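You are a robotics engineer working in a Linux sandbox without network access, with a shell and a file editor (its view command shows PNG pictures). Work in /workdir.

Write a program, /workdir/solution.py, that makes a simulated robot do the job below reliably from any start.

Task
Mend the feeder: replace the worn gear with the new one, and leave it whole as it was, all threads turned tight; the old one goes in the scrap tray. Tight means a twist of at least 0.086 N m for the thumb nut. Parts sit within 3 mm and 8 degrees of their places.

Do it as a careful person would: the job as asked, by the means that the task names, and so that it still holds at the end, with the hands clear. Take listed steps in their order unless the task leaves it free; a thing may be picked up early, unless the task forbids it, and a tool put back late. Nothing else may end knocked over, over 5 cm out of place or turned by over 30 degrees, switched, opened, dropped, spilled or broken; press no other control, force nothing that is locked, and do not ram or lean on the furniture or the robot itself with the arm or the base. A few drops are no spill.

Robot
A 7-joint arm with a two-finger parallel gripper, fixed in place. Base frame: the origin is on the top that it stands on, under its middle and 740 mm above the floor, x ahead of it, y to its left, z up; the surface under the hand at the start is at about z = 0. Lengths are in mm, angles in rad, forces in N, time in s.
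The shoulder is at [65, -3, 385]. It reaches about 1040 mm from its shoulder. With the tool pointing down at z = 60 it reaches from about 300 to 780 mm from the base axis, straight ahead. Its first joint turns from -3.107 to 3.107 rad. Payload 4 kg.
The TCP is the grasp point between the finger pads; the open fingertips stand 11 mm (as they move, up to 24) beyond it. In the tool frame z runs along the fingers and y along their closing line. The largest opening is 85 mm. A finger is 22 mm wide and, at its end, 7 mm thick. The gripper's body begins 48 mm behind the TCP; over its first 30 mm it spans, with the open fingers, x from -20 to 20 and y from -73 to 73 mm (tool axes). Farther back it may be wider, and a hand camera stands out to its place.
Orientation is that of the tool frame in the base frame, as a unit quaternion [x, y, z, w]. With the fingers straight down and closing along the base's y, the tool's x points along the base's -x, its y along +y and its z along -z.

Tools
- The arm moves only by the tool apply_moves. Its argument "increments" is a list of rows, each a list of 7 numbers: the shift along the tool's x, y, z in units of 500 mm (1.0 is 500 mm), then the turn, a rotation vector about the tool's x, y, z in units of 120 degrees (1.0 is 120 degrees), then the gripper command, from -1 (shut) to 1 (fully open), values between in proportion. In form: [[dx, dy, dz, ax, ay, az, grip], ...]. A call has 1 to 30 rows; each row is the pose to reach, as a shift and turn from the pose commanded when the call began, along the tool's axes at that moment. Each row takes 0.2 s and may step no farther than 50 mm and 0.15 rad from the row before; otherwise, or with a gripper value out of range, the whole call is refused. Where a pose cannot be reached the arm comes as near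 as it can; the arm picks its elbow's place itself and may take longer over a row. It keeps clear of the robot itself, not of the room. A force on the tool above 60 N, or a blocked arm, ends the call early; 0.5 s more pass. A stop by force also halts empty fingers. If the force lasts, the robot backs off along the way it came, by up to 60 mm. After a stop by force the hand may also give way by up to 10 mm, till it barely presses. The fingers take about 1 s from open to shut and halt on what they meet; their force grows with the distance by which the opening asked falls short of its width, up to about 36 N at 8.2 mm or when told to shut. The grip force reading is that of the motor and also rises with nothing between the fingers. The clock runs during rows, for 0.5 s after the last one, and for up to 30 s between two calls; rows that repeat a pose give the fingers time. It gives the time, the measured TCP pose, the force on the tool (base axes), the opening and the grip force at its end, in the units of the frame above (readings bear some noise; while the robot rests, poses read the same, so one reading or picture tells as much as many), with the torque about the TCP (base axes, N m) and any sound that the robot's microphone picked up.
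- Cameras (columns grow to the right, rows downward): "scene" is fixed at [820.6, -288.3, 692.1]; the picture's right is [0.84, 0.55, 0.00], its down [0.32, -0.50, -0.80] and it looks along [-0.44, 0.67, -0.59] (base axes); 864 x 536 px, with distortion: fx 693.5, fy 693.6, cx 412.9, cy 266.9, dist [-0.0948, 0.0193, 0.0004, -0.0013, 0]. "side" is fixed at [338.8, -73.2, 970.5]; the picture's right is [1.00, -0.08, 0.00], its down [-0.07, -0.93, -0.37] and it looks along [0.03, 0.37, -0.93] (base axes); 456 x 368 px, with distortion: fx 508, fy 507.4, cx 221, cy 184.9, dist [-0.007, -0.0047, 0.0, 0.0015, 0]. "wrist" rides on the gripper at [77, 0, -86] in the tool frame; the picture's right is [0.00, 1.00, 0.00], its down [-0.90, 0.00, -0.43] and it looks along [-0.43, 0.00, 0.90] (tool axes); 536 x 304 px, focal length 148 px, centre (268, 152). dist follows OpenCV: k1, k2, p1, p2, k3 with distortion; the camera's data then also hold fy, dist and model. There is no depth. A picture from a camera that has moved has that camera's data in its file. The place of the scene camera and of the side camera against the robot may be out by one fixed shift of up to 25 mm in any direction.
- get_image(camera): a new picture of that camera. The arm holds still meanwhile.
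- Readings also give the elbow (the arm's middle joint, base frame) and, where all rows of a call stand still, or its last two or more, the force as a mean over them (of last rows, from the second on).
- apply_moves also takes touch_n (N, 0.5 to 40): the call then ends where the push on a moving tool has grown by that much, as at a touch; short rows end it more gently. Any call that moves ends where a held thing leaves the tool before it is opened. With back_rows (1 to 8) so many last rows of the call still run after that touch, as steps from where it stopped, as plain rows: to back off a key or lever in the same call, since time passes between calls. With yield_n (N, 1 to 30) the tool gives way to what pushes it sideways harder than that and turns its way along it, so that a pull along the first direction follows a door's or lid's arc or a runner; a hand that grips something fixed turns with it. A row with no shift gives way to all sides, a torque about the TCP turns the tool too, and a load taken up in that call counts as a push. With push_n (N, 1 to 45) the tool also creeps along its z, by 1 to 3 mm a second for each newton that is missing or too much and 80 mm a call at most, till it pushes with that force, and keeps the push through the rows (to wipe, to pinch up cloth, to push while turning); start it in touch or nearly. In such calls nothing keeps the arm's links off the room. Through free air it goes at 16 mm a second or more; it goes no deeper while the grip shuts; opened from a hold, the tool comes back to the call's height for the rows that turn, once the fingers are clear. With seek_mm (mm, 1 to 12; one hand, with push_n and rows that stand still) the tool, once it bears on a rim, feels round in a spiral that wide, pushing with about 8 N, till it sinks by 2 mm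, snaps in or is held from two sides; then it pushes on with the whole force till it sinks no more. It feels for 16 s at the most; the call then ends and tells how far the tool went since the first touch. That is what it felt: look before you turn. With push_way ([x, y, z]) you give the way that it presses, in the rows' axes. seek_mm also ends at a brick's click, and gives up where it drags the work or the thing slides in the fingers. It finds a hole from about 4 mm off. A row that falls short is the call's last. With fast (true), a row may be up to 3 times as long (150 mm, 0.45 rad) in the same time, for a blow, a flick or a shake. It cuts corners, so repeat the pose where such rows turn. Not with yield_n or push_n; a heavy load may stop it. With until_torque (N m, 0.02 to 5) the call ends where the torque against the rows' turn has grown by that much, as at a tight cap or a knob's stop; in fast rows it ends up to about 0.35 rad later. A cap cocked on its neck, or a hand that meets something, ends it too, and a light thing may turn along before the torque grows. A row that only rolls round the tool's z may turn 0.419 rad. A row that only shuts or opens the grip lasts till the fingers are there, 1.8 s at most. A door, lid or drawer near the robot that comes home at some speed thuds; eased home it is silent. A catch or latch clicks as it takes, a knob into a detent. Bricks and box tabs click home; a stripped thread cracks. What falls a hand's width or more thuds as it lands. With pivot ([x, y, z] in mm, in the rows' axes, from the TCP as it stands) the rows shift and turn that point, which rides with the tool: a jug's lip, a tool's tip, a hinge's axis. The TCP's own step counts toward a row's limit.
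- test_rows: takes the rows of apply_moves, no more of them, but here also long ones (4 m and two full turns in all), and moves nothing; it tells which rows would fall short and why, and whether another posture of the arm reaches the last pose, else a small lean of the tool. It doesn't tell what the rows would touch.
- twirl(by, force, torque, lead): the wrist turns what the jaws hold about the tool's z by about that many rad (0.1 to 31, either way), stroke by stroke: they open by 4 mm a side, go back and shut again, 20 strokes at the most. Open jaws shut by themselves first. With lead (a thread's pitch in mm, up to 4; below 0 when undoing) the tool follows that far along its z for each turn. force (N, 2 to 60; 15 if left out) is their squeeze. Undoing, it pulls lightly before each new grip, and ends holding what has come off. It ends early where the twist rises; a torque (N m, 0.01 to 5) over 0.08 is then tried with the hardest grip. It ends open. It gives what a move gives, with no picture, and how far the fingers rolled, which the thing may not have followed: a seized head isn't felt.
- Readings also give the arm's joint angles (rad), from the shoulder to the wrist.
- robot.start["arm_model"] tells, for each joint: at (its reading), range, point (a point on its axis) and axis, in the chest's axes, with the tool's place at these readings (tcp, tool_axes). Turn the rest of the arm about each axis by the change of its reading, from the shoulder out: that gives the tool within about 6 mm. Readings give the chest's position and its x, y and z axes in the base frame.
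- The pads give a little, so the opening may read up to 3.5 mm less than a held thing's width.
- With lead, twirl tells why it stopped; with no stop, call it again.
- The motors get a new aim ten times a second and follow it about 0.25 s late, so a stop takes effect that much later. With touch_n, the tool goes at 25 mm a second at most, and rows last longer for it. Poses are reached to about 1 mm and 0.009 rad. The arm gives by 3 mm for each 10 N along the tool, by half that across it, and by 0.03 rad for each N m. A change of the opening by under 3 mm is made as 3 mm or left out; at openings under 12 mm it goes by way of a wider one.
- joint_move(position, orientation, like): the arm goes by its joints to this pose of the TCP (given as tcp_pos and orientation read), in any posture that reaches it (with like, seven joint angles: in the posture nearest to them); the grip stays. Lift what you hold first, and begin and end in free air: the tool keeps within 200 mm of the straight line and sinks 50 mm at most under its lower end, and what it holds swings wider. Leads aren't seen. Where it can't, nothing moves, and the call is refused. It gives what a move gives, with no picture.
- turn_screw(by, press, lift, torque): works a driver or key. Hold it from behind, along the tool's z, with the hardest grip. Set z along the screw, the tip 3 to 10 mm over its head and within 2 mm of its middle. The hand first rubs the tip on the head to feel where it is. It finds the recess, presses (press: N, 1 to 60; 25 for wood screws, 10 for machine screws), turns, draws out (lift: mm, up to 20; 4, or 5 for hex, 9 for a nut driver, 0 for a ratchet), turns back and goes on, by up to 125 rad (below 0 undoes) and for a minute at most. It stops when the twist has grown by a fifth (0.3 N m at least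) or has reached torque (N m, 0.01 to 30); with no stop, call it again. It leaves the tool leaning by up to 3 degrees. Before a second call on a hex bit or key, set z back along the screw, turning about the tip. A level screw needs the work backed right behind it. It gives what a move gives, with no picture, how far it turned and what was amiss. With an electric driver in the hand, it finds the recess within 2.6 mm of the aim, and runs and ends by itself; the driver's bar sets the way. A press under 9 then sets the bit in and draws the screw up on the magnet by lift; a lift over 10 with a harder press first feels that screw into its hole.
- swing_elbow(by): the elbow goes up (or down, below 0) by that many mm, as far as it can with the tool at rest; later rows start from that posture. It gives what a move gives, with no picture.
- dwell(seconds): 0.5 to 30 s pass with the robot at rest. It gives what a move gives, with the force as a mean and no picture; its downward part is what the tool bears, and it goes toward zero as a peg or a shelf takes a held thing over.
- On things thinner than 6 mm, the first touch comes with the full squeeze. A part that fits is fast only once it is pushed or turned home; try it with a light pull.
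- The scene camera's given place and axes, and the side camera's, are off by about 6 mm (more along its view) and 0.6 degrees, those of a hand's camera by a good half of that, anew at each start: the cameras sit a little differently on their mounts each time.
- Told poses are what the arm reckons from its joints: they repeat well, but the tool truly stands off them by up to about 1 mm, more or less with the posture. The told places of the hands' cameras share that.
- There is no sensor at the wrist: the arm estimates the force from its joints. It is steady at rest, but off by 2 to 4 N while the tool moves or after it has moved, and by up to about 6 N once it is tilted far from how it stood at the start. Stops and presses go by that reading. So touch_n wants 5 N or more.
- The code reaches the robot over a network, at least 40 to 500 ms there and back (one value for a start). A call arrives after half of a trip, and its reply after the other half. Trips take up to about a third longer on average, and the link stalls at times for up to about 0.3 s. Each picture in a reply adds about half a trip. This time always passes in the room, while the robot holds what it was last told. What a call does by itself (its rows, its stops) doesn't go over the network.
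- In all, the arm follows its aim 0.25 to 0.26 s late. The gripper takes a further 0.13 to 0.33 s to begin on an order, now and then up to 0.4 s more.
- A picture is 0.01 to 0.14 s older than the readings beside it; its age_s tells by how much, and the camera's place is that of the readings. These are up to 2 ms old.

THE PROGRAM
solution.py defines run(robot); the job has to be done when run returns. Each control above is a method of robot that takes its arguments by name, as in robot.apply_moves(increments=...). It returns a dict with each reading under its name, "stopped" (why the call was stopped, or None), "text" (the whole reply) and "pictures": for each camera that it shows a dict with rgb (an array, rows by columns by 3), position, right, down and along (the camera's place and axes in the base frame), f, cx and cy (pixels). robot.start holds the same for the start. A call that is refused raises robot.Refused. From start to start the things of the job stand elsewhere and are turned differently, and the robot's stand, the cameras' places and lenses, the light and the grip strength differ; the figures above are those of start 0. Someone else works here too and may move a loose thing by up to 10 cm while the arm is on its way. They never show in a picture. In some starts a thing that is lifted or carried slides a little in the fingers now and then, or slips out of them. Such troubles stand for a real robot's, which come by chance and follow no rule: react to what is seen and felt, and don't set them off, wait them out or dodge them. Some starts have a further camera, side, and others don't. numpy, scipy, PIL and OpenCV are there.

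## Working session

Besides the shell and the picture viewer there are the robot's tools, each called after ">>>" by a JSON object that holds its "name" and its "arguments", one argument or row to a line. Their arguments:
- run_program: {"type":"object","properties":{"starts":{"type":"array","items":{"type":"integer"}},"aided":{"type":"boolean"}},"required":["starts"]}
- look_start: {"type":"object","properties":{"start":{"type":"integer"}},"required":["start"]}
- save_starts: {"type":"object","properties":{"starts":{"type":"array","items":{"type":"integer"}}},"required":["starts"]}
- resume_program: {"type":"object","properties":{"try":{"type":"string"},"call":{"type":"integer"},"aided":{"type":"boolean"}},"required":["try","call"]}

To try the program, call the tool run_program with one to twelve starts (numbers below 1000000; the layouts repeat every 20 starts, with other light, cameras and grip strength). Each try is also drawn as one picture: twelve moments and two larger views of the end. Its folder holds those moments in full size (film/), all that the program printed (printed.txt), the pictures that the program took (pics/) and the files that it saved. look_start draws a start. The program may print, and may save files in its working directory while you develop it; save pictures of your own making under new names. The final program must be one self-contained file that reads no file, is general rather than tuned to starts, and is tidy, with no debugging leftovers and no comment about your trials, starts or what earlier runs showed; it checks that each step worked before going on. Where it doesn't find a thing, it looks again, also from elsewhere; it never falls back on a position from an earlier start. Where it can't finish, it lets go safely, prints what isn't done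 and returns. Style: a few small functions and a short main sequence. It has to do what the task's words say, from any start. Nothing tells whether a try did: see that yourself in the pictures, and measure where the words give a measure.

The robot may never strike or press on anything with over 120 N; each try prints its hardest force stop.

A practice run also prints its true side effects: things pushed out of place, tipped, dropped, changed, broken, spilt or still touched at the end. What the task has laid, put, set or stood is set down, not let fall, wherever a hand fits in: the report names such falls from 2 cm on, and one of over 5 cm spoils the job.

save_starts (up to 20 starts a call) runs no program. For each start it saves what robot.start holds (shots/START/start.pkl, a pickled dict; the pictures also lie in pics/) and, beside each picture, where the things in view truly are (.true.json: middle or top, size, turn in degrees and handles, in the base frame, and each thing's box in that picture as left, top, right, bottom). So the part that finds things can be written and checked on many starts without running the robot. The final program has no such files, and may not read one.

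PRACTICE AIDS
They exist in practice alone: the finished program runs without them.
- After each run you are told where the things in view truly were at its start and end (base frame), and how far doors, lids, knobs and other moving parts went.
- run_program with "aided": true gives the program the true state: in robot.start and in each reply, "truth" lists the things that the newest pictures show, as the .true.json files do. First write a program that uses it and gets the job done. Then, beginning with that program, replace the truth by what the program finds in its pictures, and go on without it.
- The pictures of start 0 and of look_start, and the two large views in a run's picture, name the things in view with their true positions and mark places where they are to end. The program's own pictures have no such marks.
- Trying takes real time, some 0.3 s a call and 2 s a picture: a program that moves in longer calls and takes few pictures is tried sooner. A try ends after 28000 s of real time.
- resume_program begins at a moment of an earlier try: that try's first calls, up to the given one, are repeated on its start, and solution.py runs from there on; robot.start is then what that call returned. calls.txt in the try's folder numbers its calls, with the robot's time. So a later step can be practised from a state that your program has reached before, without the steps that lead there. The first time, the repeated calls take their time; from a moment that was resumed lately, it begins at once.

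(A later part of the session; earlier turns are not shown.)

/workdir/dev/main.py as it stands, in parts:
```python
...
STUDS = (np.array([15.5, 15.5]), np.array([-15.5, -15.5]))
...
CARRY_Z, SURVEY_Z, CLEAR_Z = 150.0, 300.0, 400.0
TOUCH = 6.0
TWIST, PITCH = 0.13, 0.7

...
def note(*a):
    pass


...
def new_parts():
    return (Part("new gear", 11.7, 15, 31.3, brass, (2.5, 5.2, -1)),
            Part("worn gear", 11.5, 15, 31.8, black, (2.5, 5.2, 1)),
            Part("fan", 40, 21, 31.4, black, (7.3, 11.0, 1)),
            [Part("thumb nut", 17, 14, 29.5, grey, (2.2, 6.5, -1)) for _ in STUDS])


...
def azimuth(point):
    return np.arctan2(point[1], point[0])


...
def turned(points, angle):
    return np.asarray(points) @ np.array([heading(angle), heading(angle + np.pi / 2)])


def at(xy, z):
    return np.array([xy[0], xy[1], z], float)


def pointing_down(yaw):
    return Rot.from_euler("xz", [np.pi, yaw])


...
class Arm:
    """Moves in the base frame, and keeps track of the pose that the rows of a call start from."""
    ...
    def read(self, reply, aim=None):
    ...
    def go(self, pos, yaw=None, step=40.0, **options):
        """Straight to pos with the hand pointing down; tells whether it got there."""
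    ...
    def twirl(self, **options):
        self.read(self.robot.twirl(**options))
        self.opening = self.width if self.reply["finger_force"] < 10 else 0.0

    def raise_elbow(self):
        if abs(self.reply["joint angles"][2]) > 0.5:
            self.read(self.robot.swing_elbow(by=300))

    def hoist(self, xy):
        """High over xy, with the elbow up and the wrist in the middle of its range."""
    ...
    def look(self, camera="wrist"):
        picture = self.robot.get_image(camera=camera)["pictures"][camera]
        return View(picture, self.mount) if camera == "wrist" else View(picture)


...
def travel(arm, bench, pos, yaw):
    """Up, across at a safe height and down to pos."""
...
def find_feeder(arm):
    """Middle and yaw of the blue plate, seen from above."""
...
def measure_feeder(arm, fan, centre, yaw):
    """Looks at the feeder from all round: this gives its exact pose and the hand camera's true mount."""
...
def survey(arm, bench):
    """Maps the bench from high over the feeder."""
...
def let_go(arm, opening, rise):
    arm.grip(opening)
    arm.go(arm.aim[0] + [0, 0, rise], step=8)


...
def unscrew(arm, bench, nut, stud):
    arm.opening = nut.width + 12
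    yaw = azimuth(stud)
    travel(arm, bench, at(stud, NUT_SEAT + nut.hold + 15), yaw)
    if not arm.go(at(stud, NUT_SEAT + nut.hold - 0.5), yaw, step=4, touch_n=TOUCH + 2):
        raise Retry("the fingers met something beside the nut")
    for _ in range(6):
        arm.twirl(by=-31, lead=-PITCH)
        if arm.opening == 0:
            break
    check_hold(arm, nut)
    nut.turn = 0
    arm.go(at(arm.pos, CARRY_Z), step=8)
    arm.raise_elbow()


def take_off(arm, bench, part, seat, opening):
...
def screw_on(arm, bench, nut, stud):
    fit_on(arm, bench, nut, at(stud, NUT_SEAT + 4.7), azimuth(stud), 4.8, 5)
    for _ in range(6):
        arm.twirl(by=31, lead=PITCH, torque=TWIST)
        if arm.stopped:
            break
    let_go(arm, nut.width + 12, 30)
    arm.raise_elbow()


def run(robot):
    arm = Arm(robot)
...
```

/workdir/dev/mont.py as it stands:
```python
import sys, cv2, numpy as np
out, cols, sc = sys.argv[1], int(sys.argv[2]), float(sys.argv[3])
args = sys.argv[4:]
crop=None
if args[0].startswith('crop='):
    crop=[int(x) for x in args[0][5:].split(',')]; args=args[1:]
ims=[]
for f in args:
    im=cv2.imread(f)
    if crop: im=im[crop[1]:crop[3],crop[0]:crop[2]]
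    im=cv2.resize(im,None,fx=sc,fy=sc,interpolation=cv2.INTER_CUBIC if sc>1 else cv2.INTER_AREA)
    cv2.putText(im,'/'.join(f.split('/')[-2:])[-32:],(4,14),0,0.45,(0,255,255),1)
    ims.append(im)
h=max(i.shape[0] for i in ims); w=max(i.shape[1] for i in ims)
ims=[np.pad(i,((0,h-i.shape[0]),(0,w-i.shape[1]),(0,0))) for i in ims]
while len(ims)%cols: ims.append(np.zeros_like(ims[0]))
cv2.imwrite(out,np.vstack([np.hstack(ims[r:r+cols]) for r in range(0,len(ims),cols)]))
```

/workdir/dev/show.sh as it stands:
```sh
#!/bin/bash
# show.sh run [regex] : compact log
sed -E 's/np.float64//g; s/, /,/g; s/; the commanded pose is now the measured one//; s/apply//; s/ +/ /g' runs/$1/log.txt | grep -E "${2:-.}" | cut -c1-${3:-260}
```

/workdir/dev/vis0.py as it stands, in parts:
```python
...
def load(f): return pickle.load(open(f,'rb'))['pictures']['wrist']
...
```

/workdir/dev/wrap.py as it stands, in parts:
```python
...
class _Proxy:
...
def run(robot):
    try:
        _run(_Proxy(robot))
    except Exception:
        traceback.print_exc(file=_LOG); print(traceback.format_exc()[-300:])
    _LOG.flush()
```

View /workdir/runs/012_start0/film.png

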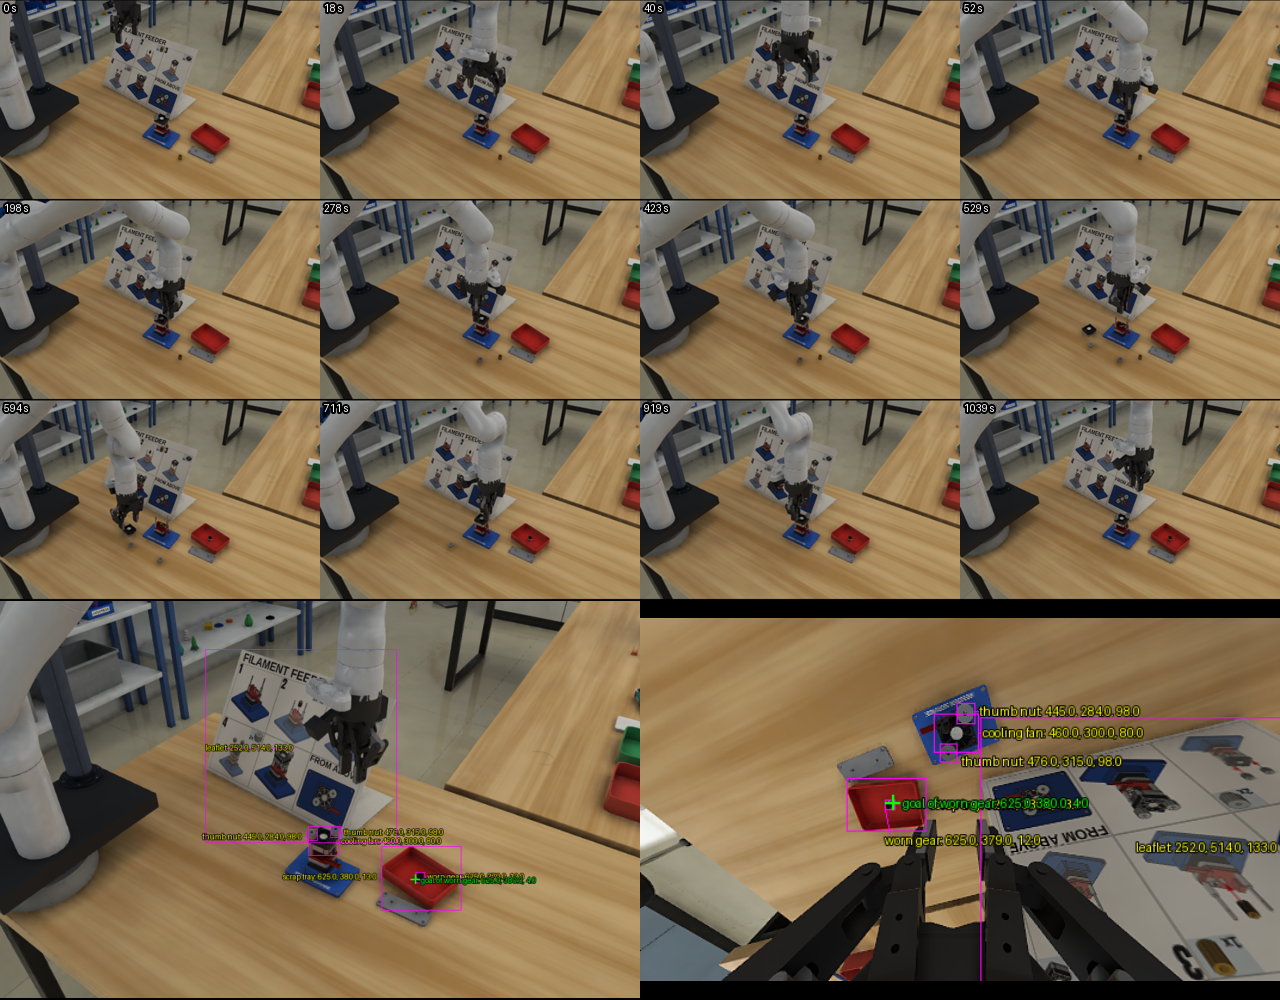

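```bash
cd /workdir; dev/show.sh 012_start0 'grasp<pick' 200 | head -4; cat > dev/x1.py <<'E'

def run(robot):
    arm = Arm(robot)
    gear, worn, fan, nuts = new_parts()
    bench = measure_feeder(arm, fan, *find_feeder(arm))
    survey(arm, bench)
    stud = bench.centre + turned(STUDS[0], bench.yaw)
    arm.opening = 29
    def ang():
        t = robot.get_image(camera='wrist')['truth']
        n = min([x for x in t if x['name']=='thumb nut'], key=lambda x: np.linalg.norm(np.array(x['centre'][:2])-stud))
        return n['yaw']
    def home():
        arm.go(at(stud, 120), azimuth(stud)); arm.raise_elbow()
    travel(arm, bench, at(stud, 135), azimuth(stud)); home()
    note('A0', ang())
    for T in (0.04, 0.06, 0.086, 0.1, 0.13, 0.13, 0.16, 0.2, 0.25, 0.3, 0.4, 0.5):
        arm.twirl(by=-2.0, lead=-PITCH); a = ang(); home()
        arm.twirl(by=8, lead=PITCH, torque=T)
        note('RES', T, a, ang(), arm.reply['fingers rolled'], arm.reply['strokes'], arm.stopped, arm.reply['text'][-200:].replace('\n','|') if T>0.35 else ''); home()
    arm.go(at(stud, 200))
E
cat dev/main.py dev/x1.py dev/wrap.py > solution.py
```

```text
 93 7 grasp<pick_up t561 p[574.1,242.6,31.5] y60.0 tl[-0.2 0.3] F[0.8,-0.4,1.5] Tz-0.11 w28.7/0 j3 -0.1 j7 0.5 {'touch_n': 8.0} 
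 94 1 grip<grasp<pick_up t563 p[573.8,242.5,31.2] y60.0 tl[-0.2 0.3] F[0.8,-0.4,1.6] Tz-0.12 w11.5/36 j3 -0.1 j7 0.5 
 95 v020 in_hand<grasp<pick_up ('new',573,242,8,59,0) ('cool',346,249,11,165,0) ('thum',523,192,7,178,0) ('thum',397,192,7,-47,0) ('scra',625,380,13,165,0)
112 7 grasp<pick_up t596 p[345.9,250.6,31.1] y165.4 tl[ 0.1 -0. ] F[0.7,-0.5,1.4] Tz0.01 w56.7/0 j3 -0.4 j7 1.2 {'touch_n': 8.0} 
```

>>> {"name": "run_program", "arguments": {
  "starts": [0,7],
  "aided": true
}}

```text
start 0: the program ran to its end; ended at 633 s after 103 calls; force stops 0; side effects: none; picture: runs/013_start0/film.png
truly, at the start (base frame, mm): new gear middle [573.0, 242.0, 8.0], turned 66.0 degrees; cooling fan middle [460.0, 300.0, 81.0], turned 0.0 degrees; thumb nut middle [476.0, 315.0, 98.0], turned 0.0 degrees; thumb nut middle [445.0, 284.0, 98.0], turned 0.0 degrees; scrap tray top [625.0, 380.0, 4.0], turned 165.0 degrees; leaflet middle [252.0, 514.0, 133.0], turned -6.0 degrees
truly, at the end (base frame, mm): new gear middle [573.0, 242.0, 8.0], turned 66.0 degrees; cooling fan middle [460.0, 300.0, 80.0], turned 0.0 degrees; thumb nut middle [476.0, 315.0, 98.0], turned -26.0 degrees; thumb nut middle [445.0, 284.0, 98.0], turned 3.0 degrees; scrap tray top [625.0, 380.0, 4.0], turned 165.0 degrees; scrap tray middle [625.0, 380.0, 13.0], turned 165.0 degrees; leaflet middle [252.0, 514.0, 133.0], turned -6.0 degrees

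start 7: the program ran to its end; ended at 590 s after 103 calls; force stops 0; side effects: none; picture: runs/013_start7/film.png
truly, at the start (base frame, mm): new gear middle [603.0, 182.0, 8.0], turned -64.0 degrees; cooling fan middle [510.0, 250.0, 81.0], turned 0.0 degrees; thumb nut middle [526.0, 265.0, 98.0], turned 0.0 degrees; thumb nut middle [494.0, 234.0, 98.0], turned 0.0 degrees; scrap tray top [662.0, 346.0, 4.0], turned 82.0 degrees; scrap tray middle [662.0, 346.0, 13.0], turned 82.0 degrees
truly, at the end (base frame, mm): new gear middle [603.0, 182.0, 8.0], turned -64.0 degrees; cooling fan middle [510.0, 250.0, 80.0], turned 0.0 degrees; thumb nut middle [526.0, 265.0, 98.0], turned -21.0 degrees; thumb nut middle [495.0, 234.0, 98.0], turned 0.0 degrees; scrap tray top [662.0, 346.0, 4.0], turned 82.0 degrees; scrap tray middle [662.0, 346.0, 13.0], turned 82.0 degrees; leaflet middle [339.0, 475.0, 133.0], turned 7.0 degrees
```

```bash
cd /workdir; for r in 013_start0 013_start7; do dev/show.sh $r '# (RES|A0)|MORE.*(sound|crack)' 400; done
```

```text
 # A0 0.0
 # RES 0.04 114.0 19.0 1.239 3 the twist at the wrist rose to the torque asked for 
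 # RES 0.06 132.0 5.0 2.042 3 the twist at the wrist rose to the torque asked for 
 # RES 0.086 121.0 3.0 1.641 3 the twist at the wrist rose to the torque asked for 
 # RES 0.1 118.0 -1.0 1.641 3 the twist at the wrist rose to the torque asked for 
 # RES 0.13 115.0 -4.0 2.042 3 the twist at the wrist rose to the torque asked for 
 # RES 0.13 95.0 -14.0 2.129 3 the twist at the wrist rose to the torque asked for 
 # RES 0.16 93.0 -9.0 1.641 3 the twist at the wrist rose to the torque asked for 
 # RES 0.2 93.0 -23.0 3.142 6 the twist at the wrist rose to the torque asked for 
 # RES 0.25 91.0 -19.0 2.007 3 the twist at the wrist rose to the torque asked for 
 # RES 0.3 91.0 -21.0 2.007 3 the twist at the wrist rose to the torque asked for 
 # RES 0.4 92.0 -26.0 7.994 5 None 64,0.346,1.576,-0.37,0.773,-1.471]|elbow: [275.0,239.1,657.0]|chest position: [0.0,-0.0,384.8]|chest axes: [[1.0,0.0,0.0],[0.0,1.0,0.0],[0.0,0.0,1.0]]|fingers rolled: 7.994|strokes: 5
 # RES 0.5 90.0 -26.0 7.994 7 None 59,0.33,1.583,-0.372,0.763,-1.449]|elbow: [277.9,234.0,658.0]|chest position: [0.0,-0.0,384.8]|chest axes: [[1.0,0.0,0.0],[0.0,1.0,0.0],[0.0,0.0,1.0]]|fingers rolled: 7.994|strokes: 7
 # A0 0.0
 # RES 0.04 115.0 18.0 1.239 3 the twist at the wrist rose to the torque asked for 
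 # RES 0.06 130.0 14.0 2.059 3 the twist at the wrist rose to the torque asked for 
 # RES 0.086 126.0 -1.0 2.042 3 the twist at the wrist rose to the torque asked for 
 # RES 0.1 114.0 0.0 1.641 3 the twist at the wrist rose to the torque asked for 
 # RES 0.13 116.0 -6.0 1.641 3 the twist at the wrist rose to the torque asked for 
 # RES 0.13 113.0 -5.0 1.658 3 the twist at the wrist rose to the torque asked for 
 # RES 0.16 116.0 -7.0 2.042 3 the twist at the wrist rose to the torque asked for 
 # RES 0.2 113.0 -15.0 2.531 3 the twist at the wrist rose to the torque asked for 
 # RES 0.25 86.0 -21.0 2.985 6 the twist at the wrist rose to the torque asked for 
 # RES 0.3 85.0 -21.0 3.7 5 the twist at the wrist rose to the torque asked for 
 # RES 0.4 85.0 -22.0 7.994 4 None 81,0.356,1.532,-0.396,0.799,-1.456]|elbow: [308.9,210.0,651.0]|chest position: [0.1,0.1,384.9]|chest axes: [[1.0,0.0,0.0],[0.0,1.0,0.0],[0.0,0.0,1.0]]|fingers rolled: 7.994|strokes: 4
 # RES 0.5 84.0 -21.0 3.892 4 it turns too hard,or the strokes slip,at about 0.36 N m 0]|chest position: [0.1,0.1,384.9]|chest axes: [[1.0,0.0,0.0],[0.0,1.0,0.0],[0.0,0.0,1.0]]|fingers rolled: 3.892|strokes: 4|stopped: it turns too hard,or the strokes slip,at about 0.36 N m
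```

```bash
cd /workdir; python3 - <<'E'
s=open('dev/main.py').read()
s=s.replace("TWIST, PITCH = 0.13, 0.7","TWIST, PITCH = 0.18, 0.7")
s=s.replace("""    arm.go(at(arm.pos, CARRY_Z), step=8)
    arm.raise_elbow()
""","""    arm.go(at(arm.pos, CARRY_Z), step=8)
    arm.go(arm.aim[0], azimuth(stud))
    arm.raise_elbow()
""")
s=s.replace("""    let_go(arm, nut.width + 12, 30)
    arm.raise_elbow()
""","""    let_go(arm, nut.width + 12, 30)
    arm.go(arm.aim[0], azimuth(stud))
    arm.raise_elbow()
    arm.look()
""")
open('dev/main.py','w').write(s)
w=open('dev/wrap.py').read()
w=w.replace("""        traceback.print_exc(file=_LOG); print(traceback.format_exc()[-300:])
""","""        traceback.print_exc(file=_LOG); print(traceback.format_exc()[-100:])
        p = _Proxy(robot); p.k = 900; p.get_image(camera='wrist'); p.get_image(camera='scene')
""")
open('dev/wrap.py','w').write(w)
E
cat dev/main.py dev/wrap.py > solution.py
```

```text
(no output)
```

>>> {"name": "run_program", "arguments": {
  "starts": [1,2,3,4,5,6,7,8,9,10,11,14],
  "aided": true
}}

```text
start 1: the program ran to its end; ended at 1056 s after 175 calls; force stops 0; side effects: none; picture: runs/014_start1/film.png
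truly, at the start (base frame, mm): new gear middle [428.0, 386.0, 8.0], turned 64.0 degrees; cooling fan middle [410.0, 300.0, 81.0], turned 0.0 degrees; thumb nut middle [426.0, 315.0, 98.0], turned 0.0 degrees; thumb nut middle [395.0, 284.0, 98.0], turned 0.0 degrees; worn gear middle [410.0, 300.0, 59.0], turned 0.0 degrees; scrap tray top [522.0, 399.0, 4.0], turned -162.0 degrees; leaflet middle [310.0, 579.0, 133.0], turned 0.0 degrees; scrap tray middle [522.0, 399.0, 13.0], turned -162.0 degrees
truly, at the end (base frame, mm): new gear middle [410.0, 300.0, 59.0], turned -10.0 degrees; cooling fan middle [410.0, 300.0, 80.0], turned 0.0 degrees; thumb nut middle [426.0, 315.0, 98.0], turned -120.0 degrees; thumb nut middle [395.0, 284.0, 98.0], turned 146.0 degrees; worn gear middle [524.0, 399.0, 12.0], turned 0.0 degrees; scrap tray top [522.0, 399.0, 4.0], turned -162.0 degrees; scrap tray middle [522.0, 399.0, 13.0], turned -162.0 degrees; leaflet middle [310.0, 579.0, 133.0], turned 0.0 degrees

start 2: the program ran to its end; ended at 36 s after 37 calls; force stops 0; side effects: none; picture: runs/014_start2/film.png
truly, at the start (base frame, mm): new gear middle [124.0, 350.0, 8.0], turned -2.0 degrees; cooling fan middle [7.0, 431.0, 81.0], turned 45.0 degrees; thumb nut middle [7.0, 453.0, 98.0], turned 45.0 degrees; thumb nut middle [7.0, 409.0, 98.0], turned 45.0 degrees; worn gear middle [7.0, 431.0, 59.0], turned 45.0 degrees; scrap tray top [67.0, 640.0, 4.0], turned 45.0 degrees; leaflet middle [-276.0, 449.0, 133.0], turned 60.0 degrees
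truly, at the end (base frame, mm): new gear middle [124.0, 350.0, 8.0], turned -2.0 degrees; cooling fan middle [7.0, 431.0, 81.0], turned 45.0 degrees; thumb nut middle [7.0, 453.0, 98.0], turned 45.0 degrees; thumb nut middle [7.0, 409.0, 98.0], turned 45.0 degrees; worn gear middle [7.0, 431.0, 59.0], turned 45.0 degrees; scrap tray top [67.0, 640.0, 4.0], turned 45.0 degrees; leaflet middle [-276.0, 449.0, 133.0], turned 60.0 degrees; scrap tray middle [67.0, 640.0, 13.0], turned 45.0 degrees
", line 414, in travel
    raise Retry("the arm falls short")
<run_path>.Retry: the arm falls short

start 3: the program ran to its end; ended at 1022 s after 174 calls; force stops 0; side effects: none; picture: runs/014_start3/film.png
truly, at the start (base frame, mm): new gear middle [161.0, 439.0, 8.0], turned -26.0 degrees; cooling fan middle [148.0, 573.0, 81.0], turned 45.0 degrees; thumb nut middle [148.0, 595.0, 98.0], turned 45.0 degrees; thumb nut middle [148.0, 551.0, 98.0], turned 45.0 degrees; scrap tray top [319.0, 610.0, 4.0], turned -71.0 degrees; leaflet middle [-137.0, 580.0, 133.0], turned 31.0 degrees
truly, at the end (base frame, mm): new gear middle [148.0, 573.0, 59.0], turned 0.0 degrees; cooling fan middle [149.0, 573.0, 80.0], turned 45.0 degrees; thumb nut middle [148.0, 595.0, 98.0], turned -119.0 degrees; thumb nut middle [148.0, 551.0, 98.0], turned 9.0 degrees; worn gear middle [319.0, 610.0, 12.0], turned 45.0 degrees; scrap tray top [320.0, 610.0, 4.0], turned -71.0 degrees; scrap tray middle [320.0, 610.0, 13.0], turned -71.0 degrees; leaflet middle [-137.0, 580.0, 133.0], turned 31.0 degrees

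start 4: the program ran to its end; ended at 1054 s after 174 calls; force stops 0; side effects: none; picture: runs/014_start4/film.png
truly, at the start (base frame, mm): new gear middle [654.0, 258.0, 8.0], turned 81.0 degrees; cooling fan middle [510.0, 300.0, 81.0], turned 0.0 degrees; thumb nut middle [526.0, 315.0, 98.0], turned 0.0 degrees; thumb nut middle [495.0, 284.0, 98.0], turned 0.0 degrees; scrap tray top [651.0, 393.0, 4.0], turned 122.0 degrees
truly, at the end (base frame, mm): new gear middle [510.0, 300.0, 59.0], turned -4.0 degrees; cooling fan middle [510.0, 300.0, 80.0], turned 0.0 degrees; thumb nut middle [526.0, 315.0, 98.0], turned -165.0 degrees; thumb nut middle [495.0, 284.0, 98.0], turned 169.0 degrees; worn gear middle [652.0, 392.0, 12.0], turned 0.0 degrees; scrap tray top [651.0, 393.0, 4.0], turned 122.0 degrees; scrap tray middle [651.0, 393.0, 13.0], turned 122.0 degrees; leaflet middle [330.0, 554.0, 133.0], turned 3.0 degrees

start 5: the program ran to its end; ended at 1054 s after 173 calls; force stops 0; side effects: none; picture: runs/014_start5/film.png
truly, at the start (base frame, mm): new gear middle [734.0, 272.0, 8.0], turned 114.0 degrees; cooling fan middle [460.0, 250.0, 81.0], turned 0.0 degrees; thumb nut middle [476.0, 265.0, 98.0], turned 0.0 degrees; thumb nut middle [445.0, 234.0, 98.0], turned 0.0 degrees; scrap tray top [523.0, 141.0, 4.0], turned 107.0 degrees; scrap tray middle [523.0, 141.0, 13.0], turned 107.0 degrees
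truly, at the end (base frame, mm): new gear middle [460.0, 250.0, 59.0], turned 88.0 degrees; cooling fan middle [461.0, 250.0, 80.0], turned 0.0 degrees; thumb nut middle [476.0, 265.0, 98.0], turned -166.0 degrees; thumb nut middle [445.0, 234.0, 98.0], turned 173.0 degrees; worn gear middle [523.0, 142.0, 12.0], turned 14.0 degrees; scrap tray top [523.0, 141.0, 4.0], turned 107.0 degrees; scrap tray middle [523.0, 141.0, 13.0], turned 107.0 degrees; leaflet middle [471.0, 472.0, 133.0], turned 12.0 degrees

start 6: the program ran to its end; ended at 478 s after 59 calls; force stops 0; side effects: none; picture: runs/014_start6/film.png
truly, at the start (base frame, mm): new gear middle [493.0, -180.0, 8.0], turned 10.0 degrees; cooling fan middle [537.0, -113.0, 81.0], turned -45.0 degrees; thumb nut middle [559.0, -113.0, 98.0], turned -45.0 degrees; thumb nut middle [516.0, -113.0, 98.0], turned -45.0 degrees; scrap tray top [554.0, -272.0, 4.0], turned 27.0 degrees; leaflet middle [638.0, 117.0, 133.0], turned -40.0 degrees
truly, at the end (base frame, mm): 
try(f"the {part.name} is not in the fingers")
<run_path>.Retry: the thumb nut is not in the fingers

start 7: the program ran to its end; ended at 1000 s after 175 calls; force stops 0; side effects: none; picture: runs/014_start7/film.png
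truly, at the start (base frame, mm): new gear middle [603.0, 182.0, 8.0], turned -64.0 degrees; cooling fan middle [510.0, 250.0, 81.0], turned 0.0 degrees; thumb nut middle [526.0, 265.0, 98.0], turned 0.0 degrees; thumb nut middle [494.0, 234.0, 98.0], turned 0.0 degrees; scrap tray top [662.0, 346.0, 4.0], turned 82.0 degrees; scrap tray middle [662.0, 346.0, 13.0], turned 82.0 degrees
truly, at the end (base frame, mm): new gear middle [510.0, 250.0, 59.0], turned -35.0 degrees; cooling fan middle [510.0, 250.0, 80.0], turned -2.0 degrees; thumb nut middle [525.0, 265.0, 98.0], turned -170.0 degrees; thumb nut middle [494.0, 234.0, 98.0], turned -115.0 degrees; worn gear middle [663.0, 345.0, 12.0], turned 0.0 degrees; scrap tray top [662.0, 346.0, 4.0], turned 82.0 degrees; leaflet middle [339.0, 475.0, 133.0], turned 7.0 degrees; scrap tray middle [662.0, 346.0, 13.0], turned 82.0 degrees

start 8: the program ran to its end; ended at 574 s after 103 calls; force stops 0; side effects: none; picture: runs/014_start8/film.png
truly, at the start (base frame, mm): new gear middle [639.0, -305.0, 8.0], turned 89.0 degrees; cooling fan middle [573.0, -148.0, 81.0], turned -45.0 degrees; thumb nut middle [595.0, -148.0, 98.0], turned -45.0 degrees; thumb nut middle [551.0, -148.0, 98.0], turned -45.0 degrees; scrap tray top [735.0, -190.0, 4.0], turned 123.0 degrees
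truly, at the end (base frame, mm): new gear middle [642.0, -308.0, 8.0], turned 90.0 degrees; cooling fan middle [459.0, -200.0, 11.0], turned -105.0 degrees; thumb nut middle [509.0, -257.0, 7.0], turned 118.0 degrees; thumb nut middle [465.0, -85.0, 7.0], turned -78.0 degrees; worn gear middle [735.0, -191.0, 12.0], turned -45.0 degrees; scrap tray top [735.0, -190.0, 4.0], turned 123.0 degrees; scrap tray middle [735.0, -190.0, 13.0], turned 123.0 degrees; leaflet middle [583.0, 123.0, 133.0], turned -42.0 degrees
etry(f"the {part.name} is not in the fingers")
<run_path>.Retry: the new gear is not in the fingers

start 9: the program ran to its end; ended at 1001 s after 175 calls; force stops 0; side effects: none; picture: runs/014_start9/film.png
truly, at the start (base frame, mm): new gear middle [608.0, -213.0, 8.0], turned -75.0 degrees; cooling fan middle [537.0, -184.0, 81.0], turned -45.0 degrees; thumb nut middle [559.0, -184.0, 98.0], turned -45.0 degrees; thumb nut middle [516.0, -184.0, 98.0], turned -45.0 degrees; worn gear middle [537.0, -184.0, 59.0], turned -45.0 degrees; scrap tray top [746.0, -244.0, 4.0], turned -45.0 degrees
truly, at the end (base frame, mm): new gear middle [537.0, -184.0, 59.0], turned -103.0 degrees; cooling fan middle [538.0, -184.0, 80.0], turned -45.0 degrees; thumb nut middle [559.0, -184.0, 98.0], turned 158.0 degrees; thumb nut middle [516.0, -184.0, 98.0], turned 120.0 degrees; worn gear middle [744.0, -245.0, 12.0], turned -75.0 degrees; scrap tray top [746.0, -244.0, 4.0], turned -45.0 degrees; leaflet middle [549.0, 116.0, 133.0], turned -36.0 degrees; scrap tray middle [746.0, -244.0, 13.0], turned -45.0 degrees

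start 10: the program ran to its end; ended at 477 s after 58 calls; force stops 0; side effects: none; picture: runs/014_start10/film.png
truly, at the start (base frame, mm): new gear middle [349.0, -128.0, 8.0], turned -37.0 degrees; cooling fan middle [431.0, -7.0, 81.0], turned -45.0 degrees; thumb nut middle [453.0, -7.0, 98.0], turned -45.0 degrees; thumb nut middle [409.0, -7.0, 98.0], turned -45.0 degrees; scrap tray top [640.0, -67.0, 4.0], turned -45.0 degrees; leaflet middle [482.0, 231.0, 133.0], turned -37.0 degrees; scrap tray middle [640.0, -67.0, 13.0], turned -45.0 degrees
truly, at the end (base frame, mm): new gear middle [349.0, -128.0, 8.0], turned -37.0 degrees; cooling fan middle [431.0, -7.0, 81.0], turned -45.0 degrees; thumb nut middle [407.0, -130.0, 7.0], turned 110.0 degrees; thumb nut middle [476.0, -152.0, 7.0], turned 155.0 degrees; worn gear middle [431.0, -7.0, 59.0], turned -45.0 degrees; scrap tray top [640.0, -67.0, 4.0], turned -45.0 degrees; scrap tray middle [640.0, -67.0, 13.0], turned -45.0 degrees; leaflet middle [482.0, 231.0, 133.0], turned -37.0 degrees
416, in travel
    raise Retry("the way down is blocked")
<run_path>.Retry: the way down is blocked

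start 11: the program ran to its end; ended at 1038 s after 179 calls; force stops 0; side effects: none; picture: runs/014_start11/film.png
truly, at the start (base frame, mm): new gear middle [704.0, 30.0, 8.0], turned 78.0 degrees; cooling fan middle [510.0, -100.0, 81.0], turned 0.0 degrees; thumb nut middle [526.0, -85.0, 98.0], turned 0.0 degrees; thumb nut middle [494.0, -116.0, 98.0], turned 0.0 degrees; scrap tray top [611.0, -206.0, 4.0], turned -89.0 degrees
truly, at the end (base frame, mm): new gear middle [510.0, -100.0, 59.0], turned 108.0 degrees; cooling fan middle [511.0, -100.0, 80.0], turned 0.0 degrees; thumb nut middle [525.0, -85.0, 98.0], turned 174.0 degrees; thumb nut middle [494.0, -115.0, 98.0], turned 172.0 degrees; worn gear middle [610.0, -206.0, 12.0], turned 0.0 degrees; scrap tray top [611.0, -206.0, 4.0], turned -89.0 degrees; leaflet middle [448.0, 120.0, 133.0], turned 2.0 degrees; scrap tray middle [611.0, -206.0, 13.0], turned -89.0 degrees

start 14: the program ran to its end; ended at 1064 s after 176 calls; force stops 0; side effects: none; picture: runs/014_start14/film.png
truly, at the start (base frame, mm): new gear middle [207.0, 248.0, 8.0], turned -166.0 degrees; cooling fan middle [310.0, 250.0, 81.0], turned 0.0 degrees; thumb nut middle [326.0, 265.0, 98.0], turned 0.0 degrees; thumb nut middle [294.0, 234.0, 98.0], turned 0.0 degrees; scrap tray top [500.0, 355.0, 4.0], turned 0.0 degrees; scrap tray middle [500.0, 355.0, 13.0], turned 0.0 degrees; leaflet middle [227.0, 525.0, 133.0], turned 1.0 degrees
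truly, at the end (base frame, mm): new gear middle [310.0, 250.0, 59.0], turned 45.0 degrees; cooling fan middle [310.0, 250.0, 80.0], turned 0.0 degrees; thumb nut middle [325.0, 266.0, 98.0], turned 82.0 degrees; thumb nut middle [294.0, 235.0, 98.0], turned 150.0 degrees; worn gear middle [500.0, 353.0, 12.0], turned 0.0 degrees; scrap tray top [500.0, 355.0, 4.0], turned 0.0 degrees; leaflet middle [227.0, 525.0, 133.0], turned 1.0 degrees; scrap tray middle [500.0, 355.0, 13.0], turned 0.0 degrees
```

```bash
cd /workdir; for r in 2; do echo == $r; dev/show.sh 014_start$r '^ ?[0-9]' 230 | grep -v ' v0' | sed -n '1,8p;20,40p' | cut -c1-220; done; for r in 6 8 10; do echo == $r; dev/show.sh 014_start$r '^ ?[0-9#]' 300 | tail -9; done
```

```text
== 2
 1 1 hoist<find_feeder t1 p[-218.0,305.8,399.8] y180.0 tl[ 0. -0.1] F[-1.9,1.5,1.0] Tz-0.06 w85.2/0 j3 0.0 j7 0.8 
 2 7 hoist<find_feeder t6 p[-42.1,431.4,400.2] y150.8 tl[-0.1 -0.2] F[-1.7,-0.3,0.0] Tz0.05 w85.2/0 j3 1.3 j7 1.3 
 3 1 hoist<find_feeder t7 p[-14.6,449.7,399.8] y147.1 tl[-0. -0.1] F[-2.2,-0.9,-0.3] Tz0.11 w85.2/0 j3 1.5 j7 1.5 
 4 1 hoist<find_feeder t8 p[-14.3,450.2,399.8] y147.1 tl[0. 0.] F[-2.0,-0.7,0.0] Tz0.1 w85.2/0 j3 1.5 j7 1.5 
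 5 8 hoist<find_feeder t11 p[-13.9,450.3,401.1] y91.7 tl[0.2 0.2] F[0.0,0.6,-1.0] Tz0.01 w85.2/0 j3 1.5 j7 0.5 
 6 swing0 raise_elbow<hoist<find_feeder t12 p[-13.9,450.2,401.0] y91.9 tl[0.2 0.2] F[0.0,0.4,-1.0] Tz0.01 w85.2/0 j3 1.5 j7 0.5 {'by': 300} 
 8 4 find_feeder t13 p[11.9,359.1,309.1] y91.8 tl[-0.4 0.1] F[-2.0,-0.3,1.1] Tz0.18 w85.2/0 j3 1.6 j7 0.7 
 10 18 measure_feeder t17 p[9.4,407.8,253.6] y15.2 tl[ 0.1 -0.1] F[-1.9,-0.1,0.7] Tz0.01 w85.2/0 j3 1.6 j7 -0.4 
 31 swing0 raise_elbow<travel<unscrew t35 p[39.6,394.4,298.8] y130.5 tl[-0. -0.1] F[-2.2,-0.2,1.0] Tz0.0 w28.8/0 j3 1.5 j7 1.4 {'by': 300} 
 32 6 travel<unscrew t36 p[39.4,394.6,297.8] y130.5 tl[-0. -0.1] F[-1.9,-0.4,1.6] Tz0.07 w28.8/0 j3 1.5 j7 1.4 
 1 v901 ('new',124,350,8,-2,0) ('cool',7,431,81,45,0) ('thum',7,453,98,45,0) ('thum',7,409,98,45,0) ('worn',7,431,59,45,0) ('scra',67,640,13,45,0)
 2 v902 ('new',124,350,8,-2,0) ('cool',7,431,81,45,0) ('thum',7,453,98,45,0) ('thum',7,409,98,45,0) ('worn',7,431,59,45,0) ('scra',67,640,13,45,0)
== 6
 51 24 unscrew t470 p[515.2,-112.9,151.0] y29.5 tl[ 0. -0.1] F[0.0,0.2,0.2] Tz-0.05 w17.0/37 j3 -0.2 j7 0.6 
 52 6 unscrew t472 p[515.4,-113.0,150.8] y-12.2 tl[0. 0.1] F[-0.6,0.0,0.6] Tz-0.02 w17.0/37 j3 0.0 j7 0.1 
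 53 5 travel<look_down<put_by t474 p[353.6,-34.0,150.5] y-12.1 tl[0. 0.1] F[1.7,1.1,0.3] Tz-0.15 w17.0/37 j3 0.0 j7 -0.0 
 54 v013 look_down<put_by ('new',493,-180,8,10,0) ('cool',537,-113,81,-45,0) ('thum',429,-176,7,120,0) ('thum',353,-34,127,149,1) ('scra',554,-272,13,27,0)
 55 11 travel<set_down<put_by t476 p[408.0,-45.4,78.1] y41.5 tl[-0.4 0.1] F[-1.1,0.6,2.7] Tz-0.05 w0.0/27 j3 -0.1 j7 0.5 STOP stopped in row 8: the held thing left the tool
 56 3 travel<set_down<put_by t477 p[429.1,-49.6,50.6] y63.1 tl[0. 0.] F[-0.3,-0.4,1.4] Tz-0.01 w0.0/27 j3 -0.2 j7 0.7 
 57 1 travel<set_down<put_by t478 p[429.6,-50.0,42.2] y63.2 tl[0. 0.] F[0.6,-0.1,2.0] Tz0.01 w0.0/27 j3 -0.1 j7 0.7 
 1 v901 
 2 v902 
== 8
 96 1 grip<grasp<pick_up t566 p[639.4,-303.8,31.0] y44.9 tl[0.1 0.3] F[0.0,0.0,0.8] Tz-0.03 w11.5/41 j3 -0.2 j7 1.2 
 97 v020 in_hand<grasp<pick_up ('new',639,-305,8,89,0) ('cool',459,-200,11,-105,0) ('thum',509,-257,7,118,0) ('thum',465,-85,7,-78,0) ('scra',735,-190,13,123,0)
 # in_hand new gear [-0.58 0.23 16. ] 1.187
 98 3 pick_up t567 p[639.0,-303.2,61.1] y45.0 tl[ 0.2 -0.2] F[0.3,1.0,-2.7] Tz-0.07 w11.5/5 j3 -0.2 j7 1.1 
 99 3 travel<fit_on t569 p[640.1,-303.9,150.1] y45.0 tl[ 0.1 -0.2] F[-0.1,0.2,-0.3] Tz-0.06 w0.0/34 j3 -0.2 j7 1.2 STOP stopped in row 3: the held thing left the tool
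100 13 travel<fit_on t572 p[572.2,-147.3,150.6] y-45.0 tl[-0. -0.1] F[0.1,-0.4,-1.1] Tz-0.08 w0.0/33 j3 0.2 j7 -0.4 
101 1 travel<fit_on t573 p[572.0,-147.7,140.1] y-45.0 tl[-0.1 0. ] F[-0.2,-0.3,1.0] Tz-0.02 w0.0/33 j3 0.2 j7 -0.4 
 1 v901 ('new',642,-308,8,90,0) ('cool',459,-200,11,-105,0) ('thum',509,-257,7,118,0) ('thum',465,-85,7,-78,0) ('worn',735,-191,12,-45,0) ('scra',735,-190,13,123,0)
 2 v902 ('new',642,-308,8,90,0) ('cool',459,-200,11,-105,0) ('thum',509,-257,7,118,0) ('thum',465,-85,7,-78,0) ('worn',735,-191,12,-45,0) ('scra',735,-190,13,123,0)
== 10
 50 3 unscrew t465 p[409.6,-6.6,150.3] y-141.6 tl[-0.1 -0.1] F[-0.3,0.2,-0.4] Tz-0.07 w17.2/40 j3 -1.0 j7 2.8 
 51 24 unscrew t470 p[409.4,-7.1,150.1] y48.7 tl[-0.3 0. ] F[0.7,1.1,1.3] Tz0.08 w17.2/40 j3 -0.3 j7 0.6 
 52 7 unscrew t472 p[410.1,-6.5,150.3] y-0.7 tl[0. 0.1] F[-0.8,0.6,2.2] Tz-0.03 w17.2/40 j3 -0.0 j7 -0.0 
 53 4 travel<look_down<put_by t474 p[400.7,-150.0,150.5] y-0.6 tl[ 0. -0.] F[0.2,0.7,1.1] Tz0.18 w17.2/40 j3 -0.1 j7 0.3 
 54 v013 look_down<put_by ('new',349,-128,8,-37,0) ('cool',431,-7,81,-45,0) ('thum',407,-130,7,110,0) ('thum',400,-150,128,125,0) ('scra',640,-67,13,-45,0)
 55 5 travel<set_down<put_by t476 p[476.9,-151.9,45.1] y29.1 tl[0.1 0.1] F[-0.3,-0.2,1.2] Tz0.02 w16.4/0 j3 -0.1 j7 0.6 
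 56 1 travel<set_down<put_by t477 p[476.9,-151.7,42.6] y29.7 tl[-0.1 0.2] F[-0.8,0.1,1.4] Tz0.17 w0.0/30 j3 -0.1 j7 0.6 STOP stopped in row 1: the held thing left the tool
 1 v901 ('new',349,-128,8,-37,0) ('cool',431,-7,81,-45,0) ('thum',407,-130,7,110,0) ('thum',476,-152,7,155,0) ('worn',431,-7,59,-45,0) ('scra',640,-67,13,-45,0)
 2 v902 ('new',349,-128,8,-37,0) ('cool',431,-7,81,-45,0) ('thum',407,-130,7,110,0) ('thum',476,-152,7,155,0) ('worn',431,-7,59,-45,0) ('scra',640,-67,13,-45,0)
```

```bash
cd /workdir; ls runs/014_start2/film | head -20 | tr '\n' ' '; python3 dev/mont.py /tmp/m.png 3 0.62 runs/014_start2/film/$(ls runs/014_start2/film | head -1) $(ls runs/014_start2/pics/*scene.png | tail -1) shots/2/pics/000_side.png $(ls runs/014_start6/pics/*scene.png | tail -1) $(ls runs/014_start6/pics/*wrist.png | tail -1) shots/3/pics/000_scene.png; python3 - <<'E'
import pickle
st=pickle.load(open('shots/2/start.pkl','rb'))
print(st['arm_model']); print(st['elbow'], st['joint angles'], st['chest position'], st['chest axes'])
E
grep -E "REFUSED|MORE" runs/014_start2/log.txt | cut -c1-250 | sort | uniq -c
```

```text
00_0s.png 01_6s.png 02_6s.png 03_11s.png 04_17s.png 05_22s.png 06_22s.png 07_27s.png 08_32s.png 09_36s.png 10_36s.png 11_36s.png {'at': [2.32303, 0.27384, 0.02374, 1.60274, -0.00733, 1.26676, 0.84264], 'range': [[-3.05433, 3.05433], [-2.19911, 2.19911], [-3.05433, 3.05433], [0.03491, 2.53073], [-3.05433, 3.05433], [-2.04204, 2.04204], [-3.05433, 3.05433]], 'point': [[60.0, 0.0, -128.3], [63.9, 3.7, 0.0], [29.7, 49.6, 202.6], [-13.9, 86.8, 405.1], [-150.8, 231.1, 342.3], [-218.1, 306.4, 310.4], [-218.1, 306.0, 143.0]], 'axis': [[0.0, 0.0, 1.0], [-0.7302, -0.6832, 0.0], [0.1847, -0.1974, -0.9628], [-0.7456, -0.6664, -0.0064], [0.6341, -0.7123, 0.3009], [-0.7471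, -0.6647, 0.0006], [-0.0006, 0.0016, 1.0]], 'slides': [False, False, False, False, False, False, False], 'tcp': [-218.1, 305.8, 0.9], 'tool_axes': [[-1.0, 0.0011, -0.0006], [0.0011, 1.0, -0.0016], [0.0006, -0.0016, -1.0]]}
[-14.1, 87.0, 789.9] [2.323, 0.274, 0.024, 1.602, -0.007, 1.267, 0.843] [0.1, -0.1, 384.8] [[1.0, 0.0004, 0.0], [-0.0004, 1.0, 0.0], [0.0, 0.0, 1.0]]
      1       MORE {'out of reach, approached as far as the arm can': "row 1 (row 1: the arm would meet the robot's body; short by 10.0 mm and 0.052 rad)"}
      1       MORE {'out of reach, approached as far as the arm can': "row 1 (row 1: the arm would meet the robot's body; short by 14.0 mm and 0.087 rad)"}
      2       MORE {'out of reach, approached as far as the arm can': "row 1 (row 1: the arm would meet the robot's body; short by 26.0 mm and 0.122 rad)"}
      1       MORE {'out of reach, approached as far as the arm can': "row 1 (row 1: the arm would meet the robot's body; short by 5.0 mm and 0.07 rad)"}
      1       MORE {'out of reach, approached as far as the arm can': "row 1 (row 1: the arm would meet the robot's body; short by 5.0 mm and 0.122 rad)"}
      1       MORE {'out of reach, approached as far as the arm can': "row 12 (row 12: the arm would meet the robot's body; short by 5.0 mm and 0.105 rad)"}
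      1       MORE {'out of reach, approached as far as the arm can': "row 2 (row 2: the arm would meet the robot's body; short by 4.0 mm and 0.157 rad)"}
      1       MORE {'out of reach, approached as far as the arm can': "row 5 (row 5: the arm would meet the robot's body; short by 3.0 mm and 0.035 rad)"}
      1       MORE {'out of reach, approached as far as the arm can': "row 7 (row 7: the arm would meet the robot's body; short by 34.0 mm and 0.087 rad)"}
      1       MORE {'out of reach, approached as far as the arm can': "row 7 (row 7: the arm would meet the robot's body; short by 5.0 mm and 0.087 rad)"}
      2       MORE {'out of reach, approached as far as the arm can': 'row 1'}
      3 joint_move hoist<find_feeder REFUSED it found no way there; nothing moved
```

View /tmp/m.png

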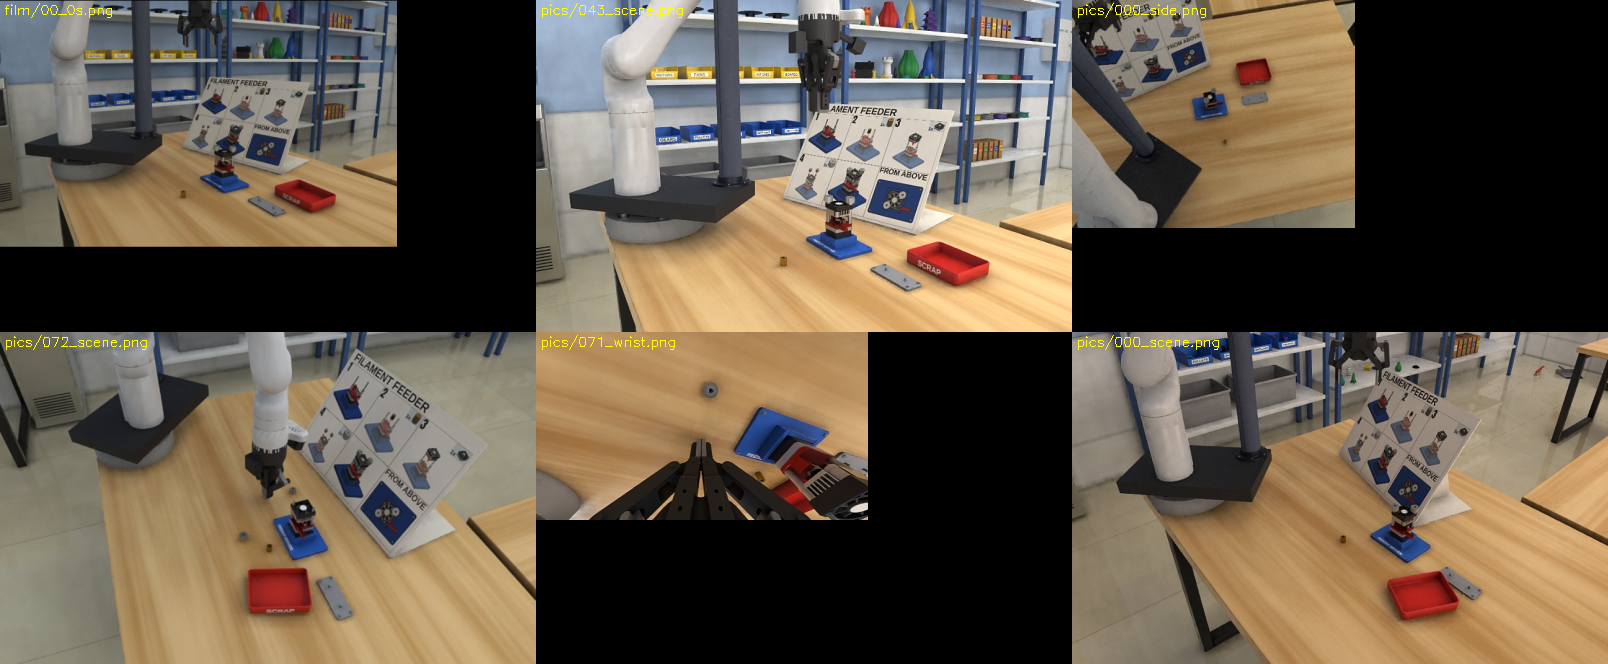

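```bash
cd /workdir; cat > dev/x2.py <<'E'

def run(robot):
    arm = Arm(robot)
    arm.hoist(np.array([500, 200.]))
    for p, yaw in (((480, 330, 560), 0.6), ((450, -150, 560), -0.4)):
        arm.go(np.array(p, float), yaw)
        R = Rot.from_euler('z', yaw) * Rot.from_euler('y', 1.0) * pointing_down(0)
        try:
            arm.read(robot.joint_move(position=list(p), orientation=R.as_quat().tolist())); arm.look()
            arm.read(robot.joint_move(position=list(p), orientation=pointing_down(yaw).as_quat().tolist()))
        except robot.Refused: pass
E
cat dev/main.py dev/x2.py dev/wrap.py > solution.py;  python3 dev/mont.py /tmp/m.png 5 0.37 shots/{0..19}/pics/000_scene.png
```

```text
(no output)
```

>>> {"name": "run_program", "arguments": {
  "starts": [0],
  "aided": true
}}

```text
start 0: the program ran to its end; ended at 18 s after 7 calls; force stops 0; side effects: none; picture: runs/015_start0/film.png
truly, at the start (base frame, mm): new gear middle [573.0, 242.0, 8.0], turned 66.0 degrees; cooling fan middle [460.0, 300.0, 81.0], turned 0.0 degrees; thumb nut middle [476.0, 315.0, 98.0], turned 0.0 degrees; thumb nut middle [445.0, 284.0, 98.0], turned 0.0 degrees; scrap tray top [625.0, 380.0, 4.0], turned 165.0 degrees; leaflet middle [252.0, 514.0, 133.0], turned -6.0 degrees
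truly, at the end (base frame, mm): new gear middle [573.0, 242.0, 8.0], turned 66.0 degrees; cooling fan middle [460.0, 300.0, 81.0], turned 0.0 degrees; thumb nut middle [476.0, 315.0, 98.0], turned 0.0 degrees; thumb nut middle [445.0, 284.0, 98.0], turned 0.0 degrees; scrap tray top [625.0, 380.0, 4.0], turned 165.0 degrees
```

```bash
cd /workdir; python3 dev/mont.py /tmp/m2.png 2 1.4 $(ls runs/015_start0/pics/*wrist.png | tail -2)
```

```text
(no output)
```

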